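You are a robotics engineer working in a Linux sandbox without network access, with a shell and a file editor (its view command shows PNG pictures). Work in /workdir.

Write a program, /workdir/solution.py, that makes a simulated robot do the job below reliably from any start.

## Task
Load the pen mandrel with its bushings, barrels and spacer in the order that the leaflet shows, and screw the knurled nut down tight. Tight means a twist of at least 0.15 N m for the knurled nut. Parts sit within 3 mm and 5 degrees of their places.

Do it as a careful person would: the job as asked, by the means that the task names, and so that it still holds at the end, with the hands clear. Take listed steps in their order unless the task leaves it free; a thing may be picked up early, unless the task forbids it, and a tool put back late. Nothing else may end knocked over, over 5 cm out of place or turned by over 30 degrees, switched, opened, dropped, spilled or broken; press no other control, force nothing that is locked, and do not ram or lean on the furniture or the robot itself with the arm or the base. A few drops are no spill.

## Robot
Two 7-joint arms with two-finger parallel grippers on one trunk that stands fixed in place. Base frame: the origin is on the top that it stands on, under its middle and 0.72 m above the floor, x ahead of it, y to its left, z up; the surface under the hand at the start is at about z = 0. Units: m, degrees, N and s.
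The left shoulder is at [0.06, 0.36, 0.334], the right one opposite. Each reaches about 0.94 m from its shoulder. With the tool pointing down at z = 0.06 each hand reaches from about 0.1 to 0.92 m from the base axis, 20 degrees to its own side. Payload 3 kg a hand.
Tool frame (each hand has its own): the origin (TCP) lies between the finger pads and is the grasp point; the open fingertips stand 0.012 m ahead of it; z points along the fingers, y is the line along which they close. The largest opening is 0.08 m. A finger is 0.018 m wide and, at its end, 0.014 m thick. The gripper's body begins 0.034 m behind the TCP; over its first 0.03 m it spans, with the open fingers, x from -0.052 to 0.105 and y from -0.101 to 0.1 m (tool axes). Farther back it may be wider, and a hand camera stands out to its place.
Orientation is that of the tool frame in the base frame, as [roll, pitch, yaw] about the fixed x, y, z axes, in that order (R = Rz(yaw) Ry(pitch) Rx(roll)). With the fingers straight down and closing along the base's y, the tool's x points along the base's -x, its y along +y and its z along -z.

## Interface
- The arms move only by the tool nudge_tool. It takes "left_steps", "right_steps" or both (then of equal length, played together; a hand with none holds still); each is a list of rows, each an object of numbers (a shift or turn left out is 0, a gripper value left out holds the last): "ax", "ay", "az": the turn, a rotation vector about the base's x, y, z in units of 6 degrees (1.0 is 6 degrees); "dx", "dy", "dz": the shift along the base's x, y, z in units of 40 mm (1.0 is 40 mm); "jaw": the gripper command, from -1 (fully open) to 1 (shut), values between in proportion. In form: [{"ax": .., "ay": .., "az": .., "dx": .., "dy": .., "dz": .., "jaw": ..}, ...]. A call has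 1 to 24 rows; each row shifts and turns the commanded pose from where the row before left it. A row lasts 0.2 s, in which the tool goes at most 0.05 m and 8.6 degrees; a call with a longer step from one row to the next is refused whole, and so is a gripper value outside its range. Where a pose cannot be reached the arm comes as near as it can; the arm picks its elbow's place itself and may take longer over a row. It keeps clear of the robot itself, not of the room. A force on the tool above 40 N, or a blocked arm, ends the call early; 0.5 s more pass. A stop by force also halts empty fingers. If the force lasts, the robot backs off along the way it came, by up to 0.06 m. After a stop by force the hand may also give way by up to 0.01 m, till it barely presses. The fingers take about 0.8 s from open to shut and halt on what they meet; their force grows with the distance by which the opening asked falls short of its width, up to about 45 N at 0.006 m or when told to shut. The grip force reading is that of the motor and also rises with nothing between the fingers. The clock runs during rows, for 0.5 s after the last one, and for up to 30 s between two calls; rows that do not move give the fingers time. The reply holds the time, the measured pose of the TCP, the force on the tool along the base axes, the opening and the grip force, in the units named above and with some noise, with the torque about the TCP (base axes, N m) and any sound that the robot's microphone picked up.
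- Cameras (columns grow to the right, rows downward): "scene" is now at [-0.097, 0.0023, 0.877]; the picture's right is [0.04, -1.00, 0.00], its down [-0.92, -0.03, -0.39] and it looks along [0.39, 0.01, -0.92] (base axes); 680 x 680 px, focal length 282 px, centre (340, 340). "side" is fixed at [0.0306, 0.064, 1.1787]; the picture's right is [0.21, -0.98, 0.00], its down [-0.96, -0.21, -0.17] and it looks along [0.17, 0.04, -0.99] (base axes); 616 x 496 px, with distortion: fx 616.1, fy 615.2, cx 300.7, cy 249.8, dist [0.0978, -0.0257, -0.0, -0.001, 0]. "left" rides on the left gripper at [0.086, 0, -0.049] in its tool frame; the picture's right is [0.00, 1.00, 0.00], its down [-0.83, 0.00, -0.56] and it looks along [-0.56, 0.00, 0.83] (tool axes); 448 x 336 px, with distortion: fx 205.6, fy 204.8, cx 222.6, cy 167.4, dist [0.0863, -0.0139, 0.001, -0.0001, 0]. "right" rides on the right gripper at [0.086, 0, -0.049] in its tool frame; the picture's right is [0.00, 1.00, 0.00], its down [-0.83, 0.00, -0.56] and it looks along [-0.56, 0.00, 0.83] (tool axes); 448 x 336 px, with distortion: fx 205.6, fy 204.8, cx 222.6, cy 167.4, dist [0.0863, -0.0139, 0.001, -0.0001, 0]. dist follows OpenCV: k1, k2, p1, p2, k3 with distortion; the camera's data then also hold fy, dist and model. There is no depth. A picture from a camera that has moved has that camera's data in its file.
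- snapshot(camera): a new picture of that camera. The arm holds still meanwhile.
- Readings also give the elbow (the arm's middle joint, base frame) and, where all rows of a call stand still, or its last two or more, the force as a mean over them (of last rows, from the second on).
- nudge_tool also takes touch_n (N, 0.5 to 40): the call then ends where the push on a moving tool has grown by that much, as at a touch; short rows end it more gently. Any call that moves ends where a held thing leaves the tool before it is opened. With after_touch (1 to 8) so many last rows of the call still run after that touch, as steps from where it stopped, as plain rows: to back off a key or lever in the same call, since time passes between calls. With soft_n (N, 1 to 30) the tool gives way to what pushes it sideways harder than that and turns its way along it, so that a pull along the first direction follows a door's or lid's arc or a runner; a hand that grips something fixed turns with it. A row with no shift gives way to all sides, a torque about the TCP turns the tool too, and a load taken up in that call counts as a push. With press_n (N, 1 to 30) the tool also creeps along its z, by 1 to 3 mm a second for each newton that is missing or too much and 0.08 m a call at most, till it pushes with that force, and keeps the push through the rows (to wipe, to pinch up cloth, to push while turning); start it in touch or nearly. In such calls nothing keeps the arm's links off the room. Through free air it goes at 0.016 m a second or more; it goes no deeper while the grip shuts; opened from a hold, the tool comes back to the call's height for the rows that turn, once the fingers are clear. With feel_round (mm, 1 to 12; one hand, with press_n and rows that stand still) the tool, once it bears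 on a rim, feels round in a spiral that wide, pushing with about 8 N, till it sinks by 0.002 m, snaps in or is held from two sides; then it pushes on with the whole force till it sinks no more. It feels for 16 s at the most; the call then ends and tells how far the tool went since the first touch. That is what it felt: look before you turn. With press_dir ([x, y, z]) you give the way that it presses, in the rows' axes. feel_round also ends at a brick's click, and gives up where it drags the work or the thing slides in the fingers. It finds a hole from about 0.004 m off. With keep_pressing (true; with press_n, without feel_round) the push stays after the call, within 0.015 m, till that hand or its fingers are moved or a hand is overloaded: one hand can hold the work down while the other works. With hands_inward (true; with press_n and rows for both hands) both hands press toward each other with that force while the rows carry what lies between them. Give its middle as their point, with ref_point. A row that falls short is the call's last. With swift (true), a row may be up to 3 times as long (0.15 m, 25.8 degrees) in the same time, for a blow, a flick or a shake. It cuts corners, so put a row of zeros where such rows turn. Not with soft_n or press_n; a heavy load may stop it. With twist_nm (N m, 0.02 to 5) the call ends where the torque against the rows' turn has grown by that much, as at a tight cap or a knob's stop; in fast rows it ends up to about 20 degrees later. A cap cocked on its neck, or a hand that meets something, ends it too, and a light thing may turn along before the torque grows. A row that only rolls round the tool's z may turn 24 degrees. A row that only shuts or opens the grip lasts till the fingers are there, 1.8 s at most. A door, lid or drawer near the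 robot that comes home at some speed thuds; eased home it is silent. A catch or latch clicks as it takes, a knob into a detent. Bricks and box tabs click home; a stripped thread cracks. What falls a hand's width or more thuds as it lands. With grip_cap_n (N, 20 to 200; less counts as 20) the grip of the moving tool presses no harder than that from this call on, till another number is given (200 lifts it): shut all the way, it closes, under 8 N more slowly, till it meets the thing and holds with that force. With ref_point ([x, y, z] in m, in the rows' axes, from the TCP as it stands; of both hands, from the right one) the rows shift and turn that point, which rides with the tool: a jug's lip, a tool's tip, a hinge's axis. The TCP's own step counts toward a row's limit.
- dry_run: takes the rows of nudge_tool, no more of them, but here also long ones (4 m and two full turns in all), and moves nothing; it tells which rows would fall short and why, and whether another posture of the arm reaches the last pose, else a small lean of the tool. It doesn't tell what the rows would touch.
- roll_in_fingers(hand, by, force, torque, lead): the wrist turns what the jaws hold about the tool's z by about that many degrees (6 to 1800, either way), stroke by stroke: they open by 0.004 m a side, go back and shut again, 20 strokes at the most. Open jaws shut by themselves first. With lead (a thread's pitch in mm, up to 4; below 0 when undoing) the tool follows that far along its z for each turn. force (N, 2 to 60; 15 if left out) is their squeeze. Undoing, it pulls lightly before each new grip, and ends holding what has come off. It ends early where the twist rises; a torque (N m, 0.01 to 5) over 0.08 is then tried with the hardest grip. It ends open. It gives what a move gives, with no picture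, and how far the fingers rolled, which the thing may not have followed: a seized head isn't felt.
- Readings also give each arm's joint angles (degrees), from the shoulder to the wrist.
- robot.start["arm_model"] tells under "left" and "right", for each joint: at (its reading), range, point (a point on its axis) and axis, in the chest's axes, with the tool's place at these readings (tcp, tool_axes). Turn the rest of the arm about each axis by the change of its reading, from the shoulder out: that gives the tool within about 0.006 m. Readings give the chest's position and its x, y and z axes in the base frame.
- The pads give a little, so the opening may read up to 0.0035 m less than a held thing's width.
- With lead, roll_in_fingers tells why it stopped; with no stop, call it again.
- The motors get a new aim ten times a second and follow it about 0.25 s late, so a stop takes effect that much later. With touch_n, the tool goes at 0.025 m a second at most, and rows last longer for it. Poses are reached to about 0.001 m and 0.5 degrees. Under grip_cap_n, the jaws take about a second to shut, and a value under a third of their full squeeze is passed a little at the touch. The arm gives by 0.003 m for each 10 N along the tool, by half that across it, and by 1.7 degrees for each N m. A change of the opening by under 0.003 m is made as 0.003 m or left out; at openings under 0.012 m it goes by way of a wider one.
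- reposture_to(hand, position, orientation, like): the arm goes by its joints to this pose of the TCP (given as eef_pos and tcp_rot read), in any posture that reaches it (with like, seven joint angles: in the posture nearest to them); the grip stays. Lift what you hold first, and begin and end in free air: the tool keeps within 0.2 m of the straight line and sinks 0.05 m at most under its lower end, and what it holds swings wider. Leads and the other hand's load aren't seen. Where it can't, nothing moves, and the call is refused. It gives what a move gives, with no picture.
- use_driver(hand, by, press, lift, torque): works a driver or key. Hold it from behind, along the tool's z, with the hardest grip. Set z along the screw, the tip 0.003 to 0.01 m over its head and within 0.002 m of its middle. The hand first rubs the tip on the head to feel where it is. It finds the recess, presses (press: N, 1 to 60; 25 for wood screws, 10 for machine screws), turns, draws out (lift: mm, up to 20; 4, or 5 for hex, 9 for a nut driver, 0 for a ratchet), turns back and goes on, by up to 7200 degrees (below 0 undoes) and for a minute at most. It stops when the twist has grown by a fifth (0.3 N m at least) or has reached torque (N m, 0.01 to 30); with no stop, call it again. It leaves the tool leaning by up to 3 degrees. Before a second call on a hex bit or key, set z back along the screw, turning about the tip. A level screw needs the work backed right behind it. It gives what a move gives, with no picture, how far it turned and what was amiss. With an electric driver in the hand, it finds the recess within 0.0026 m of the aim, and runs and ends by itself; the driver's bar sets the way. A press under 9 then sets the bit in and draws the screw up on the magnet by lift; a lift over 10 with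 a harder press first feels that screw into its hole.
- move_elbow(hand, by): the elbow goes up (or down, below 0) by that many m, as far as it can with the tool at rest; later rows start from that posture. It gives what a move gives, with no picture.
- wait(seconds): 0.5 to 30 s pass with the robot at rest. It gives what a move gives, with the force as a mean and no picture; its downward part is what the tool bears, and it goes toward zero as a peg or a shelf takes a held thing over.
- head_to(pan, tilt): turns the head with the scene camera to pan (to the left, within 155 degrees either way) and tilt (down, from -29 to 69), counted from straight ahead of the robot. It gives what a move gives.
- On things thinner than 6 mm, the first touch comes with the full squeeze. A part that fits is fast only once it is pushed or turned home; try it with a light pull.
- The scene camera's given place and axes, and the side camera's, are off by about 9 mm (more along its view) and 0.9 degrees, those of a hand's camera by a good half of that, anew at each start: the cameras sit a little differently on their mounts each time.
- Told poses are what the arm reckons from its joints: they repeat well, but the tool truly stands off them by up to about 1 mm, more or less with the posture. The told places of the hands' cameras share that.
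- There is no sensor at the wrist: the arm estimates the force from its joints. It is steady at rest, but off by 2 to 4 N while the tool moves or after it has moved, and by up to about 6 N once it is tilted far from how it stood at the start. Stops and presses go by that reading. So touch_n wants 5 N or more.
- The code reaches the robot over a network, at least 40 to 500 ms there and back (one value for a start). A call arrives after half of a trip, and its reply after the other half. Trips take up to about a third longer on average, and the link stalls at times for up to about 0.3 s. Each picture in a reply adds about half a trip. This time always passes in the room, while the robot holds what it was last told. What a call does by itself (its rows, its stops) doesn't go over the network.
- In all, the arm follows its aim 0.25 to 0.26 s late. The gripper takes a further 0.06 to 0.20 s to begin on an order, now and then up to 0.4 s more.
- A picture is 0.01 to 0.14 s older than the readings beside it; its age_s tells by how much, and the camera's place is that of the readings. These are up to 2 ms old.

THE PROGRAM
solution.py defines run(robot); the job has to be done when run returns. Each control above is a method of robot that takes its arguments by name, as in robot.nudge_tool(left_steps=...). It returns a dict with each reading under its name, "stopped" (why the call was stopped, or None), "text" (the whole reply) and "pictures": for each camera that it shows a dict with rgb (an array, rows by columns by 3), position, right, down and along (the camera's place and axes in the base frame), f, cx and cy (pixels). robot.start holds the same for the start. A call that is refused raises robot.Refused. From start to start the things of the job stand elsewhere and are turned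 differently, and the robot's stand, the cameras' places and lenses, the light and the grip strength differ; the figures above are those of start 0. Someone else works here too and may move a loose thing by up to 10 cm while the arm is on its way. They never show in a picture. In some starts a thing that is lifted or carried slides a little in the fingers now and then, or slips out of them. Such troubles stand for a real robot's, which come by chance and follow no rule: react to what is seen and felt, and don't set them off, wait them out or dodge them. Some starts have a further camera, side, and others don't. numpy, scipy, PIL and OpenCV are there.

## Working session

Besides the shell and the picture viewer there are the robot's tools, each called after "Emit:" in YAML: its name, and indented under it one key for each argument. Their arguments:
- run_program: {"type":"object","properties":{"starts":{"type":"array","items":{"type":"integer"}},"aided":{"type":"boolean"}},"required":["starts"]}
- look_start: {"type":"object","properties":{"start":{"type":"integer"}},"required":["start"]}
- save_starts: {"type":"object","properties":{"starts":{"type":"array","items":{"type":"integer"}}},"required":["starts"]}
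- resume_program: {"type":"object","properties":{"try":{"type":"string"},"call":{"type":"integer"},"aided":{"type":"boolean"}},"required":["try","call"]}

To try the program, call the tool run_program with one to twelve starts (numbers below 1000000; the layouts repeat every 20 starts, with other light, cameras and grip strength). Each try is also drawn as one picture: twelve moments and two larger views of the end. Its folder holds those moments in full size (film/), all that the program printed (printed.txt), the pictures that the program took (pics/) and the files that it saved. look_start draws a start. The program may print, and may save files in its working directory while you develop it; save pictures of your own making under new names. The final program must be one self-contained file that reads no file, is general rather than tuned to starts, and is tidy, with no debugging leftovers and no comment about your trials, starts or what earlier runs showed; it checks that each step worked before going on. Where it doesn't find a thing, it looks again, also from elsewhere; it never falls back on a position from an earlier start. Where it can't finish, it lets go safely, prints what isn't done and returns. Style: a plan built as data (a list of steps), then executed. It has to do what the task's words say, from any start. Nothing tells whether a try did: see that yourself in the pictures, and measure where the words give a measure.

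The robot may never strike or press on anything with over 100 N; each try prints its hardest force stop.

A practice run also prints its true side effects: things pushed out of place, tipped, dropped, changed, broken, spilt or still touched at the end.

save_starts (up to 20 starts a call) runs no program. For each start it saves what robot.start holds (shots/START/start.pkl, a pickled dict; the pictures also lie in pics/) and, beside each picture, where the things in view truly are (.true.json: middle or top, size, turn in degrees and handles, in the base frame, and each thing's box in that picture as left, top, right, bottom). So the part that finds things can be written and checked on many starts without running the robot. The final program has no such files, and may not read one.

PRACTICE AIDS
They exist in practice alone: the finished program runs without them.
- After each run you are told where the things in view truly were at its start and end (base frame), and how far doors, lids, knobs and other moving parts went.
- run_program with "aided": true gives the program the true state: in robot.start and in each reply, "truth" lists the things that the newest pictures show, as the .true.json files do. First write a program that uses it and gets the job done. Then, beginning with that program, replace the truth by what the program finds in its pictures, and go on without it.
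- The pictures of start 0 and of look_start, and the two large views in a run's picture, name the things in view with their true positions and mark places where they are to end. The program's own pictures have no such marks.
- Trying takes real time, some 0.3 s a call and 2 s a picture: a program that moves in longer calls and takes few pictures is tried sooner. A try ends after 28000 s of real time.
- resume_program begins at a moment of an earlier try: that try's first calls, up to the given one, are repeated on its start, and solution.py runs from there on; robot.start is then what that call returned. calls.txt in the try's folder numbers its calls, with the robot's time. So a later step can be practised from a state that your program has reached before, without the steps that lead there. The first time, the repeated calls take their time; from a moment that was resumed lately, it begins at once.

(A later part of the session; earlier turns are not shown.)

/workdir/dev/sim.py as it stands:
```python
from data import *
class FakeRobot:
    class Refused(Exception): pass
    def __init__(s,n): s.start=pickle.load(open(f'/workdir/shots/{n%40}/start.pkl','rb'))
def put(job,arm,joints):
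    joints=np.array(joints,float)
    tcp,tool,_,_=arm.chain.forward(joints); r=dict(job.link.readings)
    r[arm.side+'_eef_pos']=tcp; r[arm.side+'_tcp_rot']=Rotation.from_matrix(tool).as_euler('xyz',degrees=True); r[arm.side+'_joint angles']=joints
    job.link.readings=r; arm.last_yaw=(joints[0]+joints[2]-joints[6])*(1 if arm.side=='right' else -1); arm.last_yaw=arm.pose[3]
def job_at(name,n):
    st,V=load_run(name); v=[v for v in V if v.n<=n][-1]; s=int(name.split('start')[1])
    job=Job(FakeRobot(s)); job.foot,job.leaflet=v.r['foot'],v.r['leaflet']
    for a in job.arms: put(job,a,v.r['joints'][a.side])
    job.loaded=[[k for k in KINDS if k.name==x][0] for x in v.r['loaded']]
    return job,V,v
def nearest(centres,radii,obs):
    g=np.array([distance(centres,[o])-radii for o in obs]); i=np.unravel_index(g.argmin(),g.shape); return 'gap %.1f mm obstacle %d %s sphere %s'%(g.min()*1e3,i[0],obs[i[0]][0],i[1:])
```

```bash
cd /workdir; ps aux | grep -E "mc.py|python" | head; ls; ls dev src; wc -l src/*.py; cat src/00_head.py src/10_geom.py
```

```text
agent     6638  0.0  0.0   4324  2632 ?        S    05:56   0:00 grep -E mc.py|python
dev
pics
runs
shots
solution.py
src
start0
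dev:
aid.py
base.py
bases.pkl
c1.py
cal.py
cal2.py
cam.py
ckpt.py
collect.py
d1.py
d2.py
d3.py
d4.py
d5.py
data.py
dryB.pkl
dryS.pkl
e1.py
e2.py
e3.py
e4.py
e5.py
ed.py
feas.py
feas2.py
feas3.py
findbase.py
geo.py
kin.py
leaf.py
log.py
m0.png
m1.png
mc
mc.py
mk.sh
montage.py
mount0_left.npy
mount0_right.npy
mount1_left.npy
mount1_right.npy
mounts.pkl
p1.py
probe.pkl
probe1.py
probe2.py
probe3.py
probe4.py
rodlook.py
show.py
sim.py
sum.py
t1.py
t10.py
t11.py
t12.py
t13.py
t14.py
t15.py
t16.py
t17.py
t18.py
t19.py
t2.py
t20.py
t21.py
t22.py
t23.py
t3.py
t4.py
t5.py
t6.py
t7.py
t8.py
t9.py
v1.py
v2.py
v3.py
v4.py
v5.py
v6.py

src:
00_head.py
10_geom.py
20_view.py
25_scene.py
27_calib.py
30_parts.py
40_arm.py
45_grasps.py
50_job.py
   58 src/00_head.py
  257 src/10_geom.py
  111 src/20_view.py
   47 src/25_scene.py
   82 src/27_calib.py
  210 src/30_parts.py
  182 src/40_arm.py
  123 src/45_grasps.py
  598 src/50_job.py
 1668 total
"""Load the pen mandrel in the leaflet's order and screw the knurled nut down tight.

Lengths are in metres and angles in degrees. A pose is [x, y, z, yaw, tilt]: the place of the
TCP, the heading in which the hand's camera looks, and the lean of the tool about the line along which the
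fingers close (0 is straight down, above 0 the camera's side rises).
"""

from collections import Counter
from contextlib import suppress
from dataclasses import dataclass, replace
from functools import cache

import cv2
import numpy as np
from scipy.ndimage import gaussian_filter1d, map_coordinates, maximum_filter, uniform_filter1d
from scipy.optimize import least_squares, linear_sum_assignment
from scipy.spatial.transform import Rotation


# ------------------------------------------------------------------------------------------
# The things of the job
# ------------------------------------------------------------------------------------------

@dataclass(frozen=True)
class Kind:
    name: str
    width: float
    height: float
    square: bool
    colour: tuple               # how much lighter, redder and yellower than the bench it looks
    colour_spread: tuple
    hub: float = 0.0            # the height of a narrow hub at its lower end

    def underside(self, bore):
        """How far the part reaches below its centre when its bore points this way."""
        return (self.height * abs(bore[2]) + self.width * np.hypot(*bore[:2])) / 2


STEEL = Kind("steel bushing", 0.013, 0.014, False, (0.15, 0.12, -0.08), (0.55, 0.07, 0.13))
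WALNUT = Kind("long walnut barrel", 0.021, 0.053, True, (-0.25, 0.38, 0.05), (0.35, 0.08, 0.12))
BRASS = Kind("brass bushing", 0.016, 0.012, False, (0.1, 0.30, 0.48), (0.6, 0.10, 0.26))
MAPLE = Kind("short maple barrel", 0.021, 0.041, True, (0.5, 0.24, 0.05), (0.35, 0.07, 0.12))
SPACER = Kind("spacer", 0.017, 0.012, False, (-0.5, 0.13, -0.11), (0.45, 0.07, 0.11))
NUT = Kind("knurled nut", 0.024, 0.014, False, (0.15, 0.32, 0.55), (0.6, 0.10, 0.30), 0.004)
KINDS = (STEEL, WALNUT, BRASS, MAPLE, SPACER, NUT)
BORE, HUB_WIDTH = 0.007, 0.014

FOOT = np.array([0.078, 0.112, 0.020])      # the mandrel's wooden foot
COLLAR_TOP = 0.034
ROD_TOP = 0.188
PITCH = 0.001
LEAFLET_WIDTH, LEAFLET_LENGTH, LEAFLET_LEAN, LEAFLET_DEPTH = 0.42, 0.297, 27.0, 0.193

UP = np.array([0.0, 0.0, 1.0])
FINGERTIP = 0.012                           # how far the fingertips stand ahead of the TCP
FINGER_ROOM = 0.013                         # how much wider than a part the fingers open
TRAVEL_HEIGHT = 0.255                       # the longest part clears the rod at this height


# ------------------------------------------------------------------------------------------
# Geometry: poses, the arms' chains and what they must keep clear of
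# ------------------------------------------------------------------------------------------

def turn(axis, degrees):
    """Rotation matrices about one axis, for any array of angles."""
    angle = np.radians(np.asarray(degrees, float))[..., None, None]
    cross = np.cross(np.eye(3), axis)
    return np.eye(3) + np.sin(angle) * cross + (1 - np.cos(angle)) * (cross @ cross)


def tool_axes(pose):
    return turn(UP, pose[..., 3]) @ turn([0, 1, 0], 180 + pose[..., 4])


def heading(degrees):
    return turn(UP, degrees)[..., 0]


def wrap(degrees, period=360):
    return (degrees + period / 2) % period - period / 2


def raised(pose, by):
    return pose + np.multiply.outer(by, [0, 0, 1, 0, 0])


def backed_off(pose, height, slant=0.5):
    """The pose drawn back till the TCP is that high, on a slant that is this share of the tool's tilt."""
    along = tool_axes(pose * [1, 1, 1, 1, slant])[..., 2]
    moved = np.array(pose, float)
    moved[..., :3] += along * ((height - moved[..., 2]) / along[..., 2])[..., None]
    return moved


def between(start, goal, fractions, pivot=None):
    """Poses from start to goal: on a straight line, or swung round the pivot, but not out towards the wall."""
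    start, goal = np.broadcast_arrays(start, goal)
    poses = start + np.multiply.outer(fractions, goal - start)
    if pivot is not None:
        ends = [np.log((p[..., :2] - pivot[:2]) @ [1, 1j]) for p in (start, goal)]
        arm = np.exp(ends[0] + np.multiply.outer(fractions, ends[1] - ends[0]))
        poses[..., 0] = np.minimum(pivot[0] + arm.real, np.maximum(np.maximum(start, goal)[..., 0], 0.38))
        poses[..., 1] = pivot[1] + arm.imag
    return poses


def box(centre, size, axes=np.eye(3), radius=0.0):
    """An obstacle: a box, grown all round by the radius."""
    return np.array(centre, float), axes, np.array(size) / 2, radius


def ball(centre, radius):
    return box(centre, np.zeros(3), radius=radius)


def capsule(a, b, radius):
    a, b = np.array(a, float), np.array(b, float)
    axes = Rotation.align_vectors([b - a], [UP])[0].as_matrix()
    return box((a + b) / 2, [0, 0, np.linalg.norm(b - a)], axes, radius)


def grown(obstacles, by):
    return [(centre, axes, half, radius + by) for centre, axes, half, radius in obstacles]


def distance(points, obstacles):
    """Distance from each point to the nearest obstacle, below 0 inside one."""
    points = np.asarray(points)
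    nearest = np.full(points.shape[:-1], np.inf)
    for centre, axes, half, radius in obstacles:
        out = np.abs((points - centre) @ axes) - half
        gap = np.linalg.norm(np.maximum(out, 0), axis=-1) + np.minimum(out.max(-1), 0)
        nearest = np.minimum(nearest, gap - radius)
    return nearest


def gripper_spheres(opening, mirror):
    """Spheres [x, y, z, radius] in the tool frame that cover a hand; the fingers' six come first."""
    fingers = [[0, side * (opening / 2 + out), z, radius] for side in (1, -1)
               for out, z, radius in ((0.007, 0.003, 0.010), (0.012, -0.012, 0.012), (0.016, -0.027, 0.013))]
    body = ([[0, y, -0.055, 0.023] for y in np.linspace(-0.082, 0.082, 11)]
            + [[0, y, -0.087, 0.031] for y in np.linspace(-0.074, 0.074, 7)])
    back = [[-0.037, y, z, 0.018] for y in (-0.009, 0.009) for z in (-0.059, -0.078)]
    camera = [[0.092, 0, -0.066, 0.020], [0.062, 0, -0.088, 0.014], [0.038, 0, -0.100, 0.015]]
    wrist = [[0, -0.058 * mirror, -0.125, 0.036], [0, 0.070 * mirror, -0.112, 0.022], [0, 0, -0.130, 0.046],
             [0, 0, -0.165, 0.048], [0, 0, -0.207, 0.052], [0, 0, -0.250, 0.052]]
    return np.array(fingers + body + back + camera + wrist)


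def clearance(centres, radii, obstacles):
    """The least gap between an arm's spheres and the obstacles or, fingers aside, the bench."""
    return np.minimum((distance(centres, obstacles) - radii).min(-1), (centres[..., 2] - radii)[..., 6:].min(-1))


class Chain:
    """One arm's kinematics, for many postures at once."""

    def __init__(self, model, chest):
        self.at, self.limits = np.array(model["at"]), np.array(model["range"])
        self.points = np.array(model["point"]) + chest
        self.axes = np.array(model["axis"]) / np.linalg.norm(model["axis"], axis=1)[:, None]
        self.tcp = np.array(model["tcp"]) + chest
        self.tool = Rotation.from_matrix(np.array(model["tool_axes"]).T).as_matrix()
        self.shoulder = self.points[0]
        self.mirror = np.sign(self.shoulder[1])     # the arms are mirror images of each other

    def forward(self, joints):
        """The TCP, the tool's axes, and each joint's point and axis."""
        rotation = np.broadcast_to(np.eye(3), joints.shape[:-1] + (3, 3))
        shift, points, axes = np.zeros(3), [], []
        for i, (point, axis) in enumerate(zip(self.points, self.axes)):
            points.append(rotation @ point + shift)
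            axes.append(rotation @ axis)
            rotation = rotation @ turn(axis, joints[..., i] - self.at[i])
            shift = points[-1] - rotation @ point
        return rotation @ self.tcp + shift, rotation @ self.tool, np.stack(points, -2), np.stack(axes, -2)

    def spare(self, joints, axes=None):
        """The degrees that a posture has to spare at the joints' ends and in the elbow's swing."""
        axes = self.forward(joints)[3] if axes is None else axes
        room = np.minimum(joints - self.limits[:, 0], self.limits[:, 1] - joints).min(-1)
        return np.minimum(room, ELBOW_SWING - np.degrees(np.arcsin(np.abs(axes[..., 3, 2]))))

    def track(self, joints, poses, swivel=0.0):
        """The postures along paths of poses, with the least joint motion as the arm picks them, and
        the degrees that each has to spare. A swivel, in degrees of joint motion
        for each pose, takes the elbow round the line from shoulder to wrist meanwhile."""
        joints = np.broadcast_to(joints, poses.shape[1:-1] + (7,))
        drift = np.zeros(joints.shape) + [-1, 0, 1, 0, 0, 0, 0]
        postures, spare = [], []
        for pose, wanted in zip(poses, tool_axes(poses)):
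            for correction in range(3):
                tcp, tool, points, axes = self.forward(joints)
                error = np.concatenate([pose[..., :3] - tcp, np.cross(tool, wanted, axis=-2).sum(-1) / 2], -1)
                rates = np.concatenate([np.cross(axes, tcp[..., None, :] - points), axes], -1)
                gram = np.swapaxes(rates, -1, -2) @ rates + 1e-4 * np.eye(6)
                joints = joints + np.degrees(rates @ np.linalg.solve(gram, error[..., None]))[..., 0]
                if correction == 0 and np.any(swivel):
                    idle = np.linalg.svd(rates)[0][..., 6]
                    drift = idle * np.where(np.sum(idle * drift, -1) < 0, -1, 1)[..., None]
                    joints = joints + drift * np.asarray(swivel)[..., None]
            spare.append(np.where(np.linalg.norm(error, axis=-1) < 0.003, self.spare(joints, axes), -90))
            postures.append(joints)
        return np.array(postures), np.array(spare)

    def spheres(self, joints, opening):
        """Centres and radii of spheres that cover the arm from the fingers up to the upper arm."""
        tcp, tool, points, axes = self.forward(joints)
        hand = gripper_spheres(opening, self.mirror)
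        upper, elbow, wrist = points[..., 2, :], points[..., 3, :], points[..., 5, :]
        elbow_axis, wrist_axis, forearm = axes[..., 3, :], -self.mirror * axes[..., 5, :], axes[..., 4, :]
        forearm = forearm * np.sign(np.sum(forearm * (elbow - wrist), -1))[..., None]
        flange = tcp - 0.2 * tool[..., 2]
        links = [((wrist + flange) / 2, 0.054), (wrist, 0.055),
                 (wrist + 0.04 * wrist_axis, 0.055), (wrist + 0.08 * wrist_axis, 0.052),
                 (wrist + 0.08 * forearm + 0.08 * wrist_axis, 0.04),
                 (wrist + 0.15 * forearm + 0.06 * wrist_axis, 0.045),
                 (wrist + 0.23 * forearm, 0.06), (wrist + 0.31 * forearm, 0.06),
                 (elbow + 0.05 * elbow_axis, 0.062), (elbow - 0.05 * elbow_axis, 0.062),
                 (0.25 * self.shoulder + 0.75 * upper, 0.062), (0.55 * self.shoulder + 0.45 * upper, 0.062)]
        centres = np.concatenate([tcp[..., None, :] + hand[:, :3] @ np.swapaxes(tool, -1, -2),
                                  np.stack([centre for centre, _ in links], -2)], -2)
        return centres, np.r_[hand[:, 3], [radius + 0.006 for _, radius in links]]

    def stand(self, height=0.24):
        """The arm's foot and column."""
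        foot = self.shoulder * [1, 1, 0]
        return [capsule(foot - 0.05 * UP, foot + 0.01 * UP, 0.073), capsule(foot, foot + height * UP, 0.060),
                box(foot + [-0.058, 0, 0.009], [0.186, 0.175, 0.018]),
                capsule(foot + [-0.06, 0, 0.05], foot + [0, 0, 0.07], 0.07)]

    def keep_out(self):
        """The zone round the foot and the column that the robot keeps its hands out of."""
        return grown(self.stand(0.167), 0.033)

    def body(self, joints):
        """The arm above its column as obstacles, with the berth that the robot gives its moving links."""
        across = 0.06 * self.forward(joints)[3][1]
        centres, radii = self.spheres(joints, 0.08)
        return ([capsule(self.shoulder - across, self.shoulder + across, 0.080)]
                + [capsule(self.shoulder + side * across, self.shoulder - 0.15 * UP, 0.070) for side in (1, -1)]
                + [ball(centre, radius + 0.06) for centre, radius in zip(centres[:-1], radii) if radius > 0.039]
                + [ball(centres[-1], radii[-1] + 0.01), ball(centres[:6].mean(0) + 0.06 * UP, 0.16)])


LEAST_CLEARANCE, JOINT_MARGIN = 0.003, 2.0
ELBOW_SWING = 32        # with its elbow swung out farther, an arm does not keep to the planned posture
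CAMERA_POST = [capsule([0, 0, -0.05], [0, 0, 0.05], 0.059), box([-0.028, 0, 0.108], [0.20, 0.066, 0.036]),
               capsule([0.015, 0, 0.11], [-0.16, 0, 0.85], 0.025), capsule([-0.02, 0, 0.25], [-0.16, 0, 0.85], 0.045)]
BENCH = box([0.27, 0, 0], [0.76, 0.84, 0])
WALL_AND_SHELF = [box([0.87, 0, 0.5], [0.4, 3, 2]), box([0.70, 0, 0.615], [0.38, 3, 0.09]),
                  box([0.70, 0, 0.52], [0.24, 3, 0.12])]


@dataclass
class Reach:
    """A way to bring a hand to a pose: across to the hover pose, into a posture, then down."""
    choice: int
    pose: np.ndarray
    hover: np.ndarray
    posture: np.ndarray
    clearance: float
    merit: float
    detour: bool = False


def find_reaches(chain, joints, start, poses, hovers, merits, opening, obstacles):
    """The ways in which an arm can get to one of these poses untouched, best first."""
    hand = gripper_spheres(opening, chain.mirror)
    way_down = between(hovers, poses, np.linspace(0, 1, 13))
    spread = hand[:, :3] @ np.swapaxes(tool_axes(poses), -1, -2)
    room = np.full(len(poses), np.inf)
    for level in way_down[::-1]:
        free = room > LEAST_CLEARANCE
        room[free] = np.minimum(room[free], clearance(level[free, None, :3] + spread[free], hand[:, 3], obstacles))
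    order = np.argsort(-(merits + worth(room)))
    order = order[room[order] > LEAST_CLEARANCE]
    reaches, fractions = [], np.linspace(0, 1, 19)[1:]
    fading = np.clip(1.5 - 3 * fractions, 0, 1)     # what is lacking at the start is excused for a while
    for batch in np.array_split(order, 1 + len(order) // 32):
        if len(batch) == 0 or (reaches and reaches[0].merit > merits[batch[0]] + worth(room[batch[0]])):
            break
        across, spare = chain.track(joints, between(start, hovers[batch], fractions, chain.shoulder))
        spare = spare + np.outer(fading, max(JOINT_MARGIN + 2 - chain.spare(joints), 0))
        gap = clearance(*chain.spheres(across[1::2], opening), obstacles)
        gap = (gap + np.outer(fading[1::2], max(0.01 - clearance(*chain.spheres(joints, opening), obstacles), 0))).min(0)
        usable = (spare.min(0) > JOINT_MARGIN) & (gap > LEAST_CLEARANCE)
        room[batch] = np.minimum(room[batch], gap)
        if not usable.any():
            continue
        batch, arrival = batch[usable], across[-1][usable]
        swivelled, spare = chain.track(arrival, np.tile(hovers[batch], (8, 2, 1, 1)), np.array([[-12.0], [12.0]]))
        swivelled, spare = swivelled[1::2], np.minimum.accumulate(spare)[1::2]
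        postures = np.concatenate([arrival[None], swivelled.reshape(8, -1, 7)])
        spare = np.concatenate([np.full((1, len(batch)), 90), spare.reshape(8, -1)])
        down, spare_down = chain.track(postures, np.repeat(way_down[:, None, batch], 9, 1))
        spare = np.minimum(spare, spare_down.min(0))
        gap = clearance(*chain.spheres(down[[0, 3, 6, 8, 10, 11, 12]], opening), obstacles).min(0)
        gap = np.minimum(gap, room[batch])
        merit = (merits[batch] + worth(gap) + 0.3 * np.minimum(spare, 10) - 3
                 - 0.01 * np.abs(postures - arrival).max(-1) - (postures[..., 2] / 35) ** 2
                 - (np.ptp(down[..., 4], axis=0) / 25) ** 2)
        merit[(spare < JOINT_MARGIN) | (gap < LEAST_CLEARANCE)] = -np.inf
        for column, (row, index) in enumerate(zip(merit.argmax(0), batch)):
            if np.isfinite(merit[row, column]):
                reaches.append(Reach(index, poses[index], hovers[index], postures[row, column],
                                     gap[row, column], merit[row, column]))
        reaches.sort(key=lambda reach: -reach.merit)
    return reaches


def worth(gap):
    """What a clearance counts for in a reach's merit: much while it is small, nothing more once ample."""
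    return np.interp(gap, [0, 0.010, 0.020, 0.035], [-40, -10, -3, 0])
```

```bash
cd /workdir; cat src/40_arm.py src/45_grasps.py
```

```text
# ------------------------------------------------------------------------------------------
# The arms
# ------------------------------------------------------------------------------------------

EMPTY_PACE, CARRYING_PACE = 0.04, 0.022     # metres a row


class Trouble(Exception):
    """A step did not work."""


class Link:
    """The line to the robot; it keeps the newest readings."""

    def __init__(self, robot):
        self.robot, self.readings = robot, robot.start

    def call(self, control, **arguments):
        try:
            reply = getattr(self.robot, control)(**arguments)
        except self.robot.Refused as refusal:
            raise Trouble(f"{control} was refused: {refusal}") from refusal
        if "left_eef_pos" in reply:
            self.readings = reply
        return reply


def rows_along(positions, attitudes):
    """Rows for nudge_tool that lead from the first place and attitude through the others, and the
    attitude at their end. The robot drops very small steps, so they are whole tenths of a mm and a degree."""
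    rows, reached = [], Rotation.from_matrix(attitudes[0])
    for shift, attitude in zip(np.diff(positions.round(4), axis=0), Rotation.from_matrix(attitudes[1:])):
        step = (attitude * reached.inv()).as_rotvec(degrees=True).round(1)
        reached = Rotation.from_rotvec(step, degrees=True) * reached
        rows.append(dict(zip(("dx", "dy", "dz", "ax", "ay", "az"), np.r_[shift / 0.04, step / 6].tolist())))
    return rows, reached.as_matrix()


class Arm:
    def __init__(self, link, side):
        self.link, self.side = link, side
        start = link.readings
        self.chain = Chain(start["arm_model"][side], np.array(start["chest position"]))
        self.camera_place = (start["pictures"][side]["position"] - self.position) @ self.axes
        self.camera_axes = self.axes.T @ camera_axes(start["pictures"][side])
        self.mount = np.zeros(6)        # how the camera truly sits off its told place
        self.bench = None               # the bench's colour in its camera
        self.last_yaw = 0.0             # keeps count of whole turns
        self.aim = self.position, self.axes
        self.pace = EMPTY_PACE
        self.trail = []                 # the way back to the parking place
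        mirror = self.chain.mirror
        self.parking = np.array([0.38, 0.50 * mirror, 0.38, 24 * mirror, 0])
        self.parked = np.array([-24, -38, 0, 147, 0, 71, 0], float)
        self.midway = np.array([0.33, 0.05 * mirror, TRAVEL_HEIGHT, -49 * mirror, 0])    # where detours lead
        way = between(self.parking, self.midway, np.linspace(0, 1, 12), self.chain.shoulder)
        self.midway_posture = self.chain.track(self.parked, way)[0][-1]

    def reading(self, name):
        return np.array(self.link.readings[f"{self.side}_{name}"], float)

    @property
    def position(self):
        return self.reading("eef_pos")

    @property
    def axes(self):
        return Rotation.from_euler("xyz", self.reading("tcp_rot"), degrees=True).as_matrix()

    @property
    def joints(self):
        return self.reading("joint angles")

    @property
    def opening(self):
        return float(self.reading("gripper_width"))

    @property
    def twist(self):
        """The torque on the tool about the upright, anticlockwise from above."""
        return self.reading("torque")[2]

    @property
    def pose(self):
        return self.as_pose(self.position, self.axes)

    def as_pose(self, position, axes):
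        x, y, z = axes.T
        yaw = self.last_yaw + wrap(np.degrees(np.arctan2(-y[0], y[1])) - self.last_yaw)
        return np.r_[position, yaw, np.degrees(np.arctan2(x[2], -z[2]))]

    def gaps_along(self, way, obstacles):
        """The arm's clearance all along a way that leads straight from here through these poses."""
        poses = [between(start, goal, np.linspace(0, 1, 17)[1:]) for start, goal in zip([self.pose, *way], way)]
        postures = self.chain.track(self.joints, np.concatenate(poses))[0]
        return clearance(*self.chain.spheres(postures, self.opening), obstacles)

    def look(self):
        return View(self.link.call("snapshot", camera=self.side)["pictures"][self.side], self)

    def control(self, name, **arguments):
        """A control that moves this arm by itself."""
        reply = self.link.call(name, hand=self.side, **arguments)
        self.aim = self.position, self.axes
        return reply

    def play(self, positions, attitudes, **options):
        """Lead the tool through places and attitudes, a row each; tells why it was stopped, if it was."""
        for first in range(0, len(positions), 22):
            places, axes = positions[first:first + 22], attitudes[first:first + 22]
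            rows, reached = rows_along(np.vstack([self.aim[0], places]), np.concatenate([self.aim[1][None], axes]))
            stopped = self.link.call("nudge_tool", **{f"{self.side}_steps": rows + [{}]}, **options)["stopped"]
            self.last_yaw = self.pose[3]
            askew = np.degrees(Rotation.from_matrix(self.axes @ reached.T).magnitude())
            if stopped or np.linalg.norm(self.position - places[-1]) > 0.006 or askew > 3:
                self.aim = self.position, self.axes
                return stopped or "it fell short"
            self.aim = places[-1], reached
        return None

    def try_move(self, goal, pivot=None, pace=None, **options):
        start, pace = self.as_pose(*self.aim), pace or self.pace
        fine = between(start, goal, np.linspace(0, 1, 21), pivot)
        length = np.linalg.norm(np.diff(fine[:, :3], axis=0), axis=1).max() * 20
        count = int(max(length / pace, np.linalg.norm(fine[-1, 3:] - fine[0, 3:]) / 7)) + 1
        poses = between(start, goal, np.arange(1, count + 1) / count, pivot)
        return self.play(poses[:, :3], tool_axes(poses), **options)

    def move(self, goal, pivot=None, pace=None, **options):
        stopped = self.try_move(goal, pivot, pace, **options)
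        if stopped:
            raise Trouble(f"the {self.side} hand did not get where it was sent: {stopped}")

    def shift(self, steps, **options):
        """Shift the tool from its aim by these steps, a row each."""
        return self.play(self.aim[0] + np.cumsum(steps, axis=0), np.tile(self.aim[1], (len(steps), 1, 1)), **options)

    def sink(self, by, pace=0.01, **options):
        """Straight down, or up for a value below 0."""
        count, line = int(abs(by) / pace) + 1, self.aim[0][:2]
        stopped = self.shift([-by / count * UP] * count, **options)
        if stopped and "touch_n" in options:        # a touch leaves the aim on the line
            self.aim = np.r_[line, self.aim[0][2]], self.aim[1]
        return stopped

    def set_opening(self, opening):
        for _ in range(3):
            if not self.link.call("nudge_tool", **{f"{self.side}_steps": [{"jaw": float(1 - opening / 0.04)}]})["stopped"]:
                return
            self.aim = self.position, self.axes

    def swivel(self, posture):
        """Change the posture in small steps, so that the tool hardly stirs."""
        start, (position, axes) = self.joints, self.aim
        place = dict(position=position.tolist(),
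                     orientation=Rotation.from_matrix(axes).as_euler("xyz", degrees=True).tolist())
        count = int(np.ceil((np.abs(posture - start).max() - 4) / 25))
        for step in range(1, count + 1):
            like = start + (posture - start) * step / count
            stopped = self.control("reposture_to", like=like.tolist(), **place)["stopped"]
            if stopped:
                raise Trouble(f"the {self.side} arm could not change its posture: {stopped}")
            self.aim = position, axes

    def travel(self, hover, posture):
        """Across to a hover pose, swinging round the shoulder, and into a posture."""
        self.trail.append([self.pose, self.joints, None])
        self.move(hover, self.chain.shoulder)
        self.trail[-1][2] = self.joints
        self.swivel(posture)

    def retrace(self):
        """Undo the last travel."""
        pose, posture, arrival = self.trail[-1]
        if arrival is not None:
            with suppress(Trouble):
                self.swivel(arrival)
        self.move(pose, self.chain.shoulder)
        self.trail.pop()
        self.swivel(posture)


# ------------------------------------------------------------------------------------------
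# Grasps
# ------------------------------------------------------------------------------------------

def lowest_tcp(tilt):
    """The height of the TCP over a surface at which the fingertips just clear it."""
    return FINGERTIP * np.cos(np.radians(tilt)) + 0.009 * np.abs(np.sin(np.radians(tilt))) + 0.0015


@dataclass
class Grasps:
    """Ways to take a part: the hand's poses, the tilt at which each would put it down or on the
    rod, and whether it is fit for the rod."""
    poses: np.ndarray
    merits: np.ndarray
    tilts: np.ndarray
    for_rod: np.ndarray
    opening: float


def grasps_on(part, cramped):
    """Grasps at any tilt, and many more for a cramped place. On a fallen part, those that can stand
    it up again are preferred."""
    kind, lying = part.kind, part.lean == 90
    if lying or kind.square:
        faces = part.yaw + np.arange(-540, 541, 180 if lying else 90)
        skews = np.arange(-32, 33, 8) if cramped else (0, -12, 12)
    else:
        faces, skews = np.arange(-360, 360, 7.5 if cramped else 10.0), (0,)
    tilts = np.arange(-45, 66, 5.0) if cramped else np.arange(-40, 61, 10.0)
    asides = (0, -0.004, 0.004, -0.008, 0.008)[:1 + 2 * cramped * (1 + kind.square)]
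    face, skew, tilt, aside = [values.ravel() for values in np.meshgrid(faces, skews, tilts, asides)]

    lean = part.lean * (np.cos(np.radians(face - part.yaw)) if lying else 1)
    choices = np.stack([tilt - lean + turns * (360 if kind.hub else 180) for turns in (-1, 0, 1)])
    limited = np.clip(choices, np.minimum(tilt, -40 if kind.square else -30), np.maximum(tilt, 50))
    best = np.abs(choices - limited).argmin(0)[None]
    upright, put = np.take_along_axis(choices, best, 0)[0], np.take_along_axis(limited, best, 0)[0]
    useful = (np.abs(upright - put) <= 11) | ((part.lean == 180) & (np.abs(put - tilt) >= 80))
    for_rod = (np.abs(upright - put) < 1) & (np.abs(skew) < 20) & (np.abs(put) < 55)
    if kind.hub:
        for_rod &= (tilt == 0) & (aside == 0)

    top = part.axes[:, 2] * (np.sign(lean * (tilt - put)) if lying else np.ones_like(tilt))[:, None]
    places = part.centre + top * kind.square * (0.010 if lying else kind.height / 2 - 0.008)
    places = places + heading(face) * aside[:, None]
    places[:, 2] = np.maximum(places[:, 2], part.floor + lowest_tcp(tilt) + 0.004 * (part.floor > 0.01))
    merits = -0.12 * np.abs(tilt) - 0.3 * np.abs(skew) - 1000 * np.abs(aside) - 35 * ~useful
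    return Grasps(np.c_[places, face + skew, tilt], merits, np.where(useful, put, tilt), for_rod,
                  kind.width * (1.32 if kind.square else 1) + 0.012)


@dataclass
class Take:
    """How a part is to be taken, and at which tilt it then goes on the rod or the bench."""
    part: Part
    arm: Arm
    reach: Reach
    opening: float
    tilt: float
    for_rod: bool


class Hold:
    """A part as it sits in an arm's fingers: its centre and axes in the tool frame."""

    def __init__(self, arm, part):
        self.arm, self.kind = arm, part.kind
        self.centre = (part.centre - arm.position) @ arm.axes * [1, 0, 1]
        self.axes = arm.axes.T @ part.axes
        if part.kind.square or part.lean == 90:
            flat = np.abs(self.axes[1]).argmax()    # the pads bring one of its axes into line
            line = self.axes[:, flat] * np.sign(self.axes[1, flat])
            self.axes = Rotation.align_vectors([[0, 1, 0]], [line])[0].as_matrix() @ self.axes

    @property
    def lost(self):
        return self.arm.opening < self.kind.width / 2

    @property
    def tip(self):
        """The middle of the part's lower end."""
        return self.arm.position + self.arm.axes @ (self.centre - self.axes[:, 2] * self.kind.height / 2)

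    def resting(self, spot, yaw, tilt):
        """The hand's pose at which the part touches the bench at this spot."""
        pose = np.array([*spot, yaw, tilt])
        centre, axes = tool_axes(pose) @ self.centre, tool_axes(pose) @ self.axes
        pose[:2] -= centre[:2]
        pose[2] = max(self.kind.underside(axes[:, 2]) - centre[2], lowest_tcp(tilt) - 0.0005)
        return pose

    def let_fall(self, pose):
        """The part as it would come to rest on the bench from this pose of the hand."""
        centre, axes = pose[:3] + tool_axes(pose) @ self.centre, tool_axes(pose) @ self.axes
        lean = 90 * round(np.degrees(np.arccos(np.clip(axes[2, 2], -1, 1))) / 90)
        ahead = axes[:, 2 if lean == 90 else 0]
        centre[2] = (self.kind.width if lean == 90 else self.kind.height) / 2
        return Part(self.kind, centre, np.degrees(np.arctan2(ahead[1], ahead[0])), lean * (lean == 90 or self.kind.hub > 0))

    def has_slid(self):
        """Look whether the part has slid in the fingers, and if so, take its new place there."""
        view = self.arm.look().study([], self.arm.bench)
        down = -view.tool[2] * [1, 0, 1]
        aside = np.cross(down, [0, 1, 0])

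        def moved(slides):
            return (self.centre + slides[..., :1] * down + slides[..., 1:2] * aside,
                    turn([0, 1, 0], slides[..., 2]) @ self.axes)

        def score(slides):
            centres, axes = moved(slides)
            return (likeness(self.kind, view.tcp + centres @ view.tool.T, view.tool @ axes, [view], 0.0007)
                    - np.abs(slides) @ [3, 30, 0.004])

        slide, self.score = search(score, [0.004, 0, 0], [0.001, 0.001, 5], [12, 2, 4], 2)
        self.slide = slide
        if np.hypot(*slide[:2]) < 0.0025 and abs(slide[2]) < 7:
            return False
        self.centre, self.axes = moved(slide)
        return True
```

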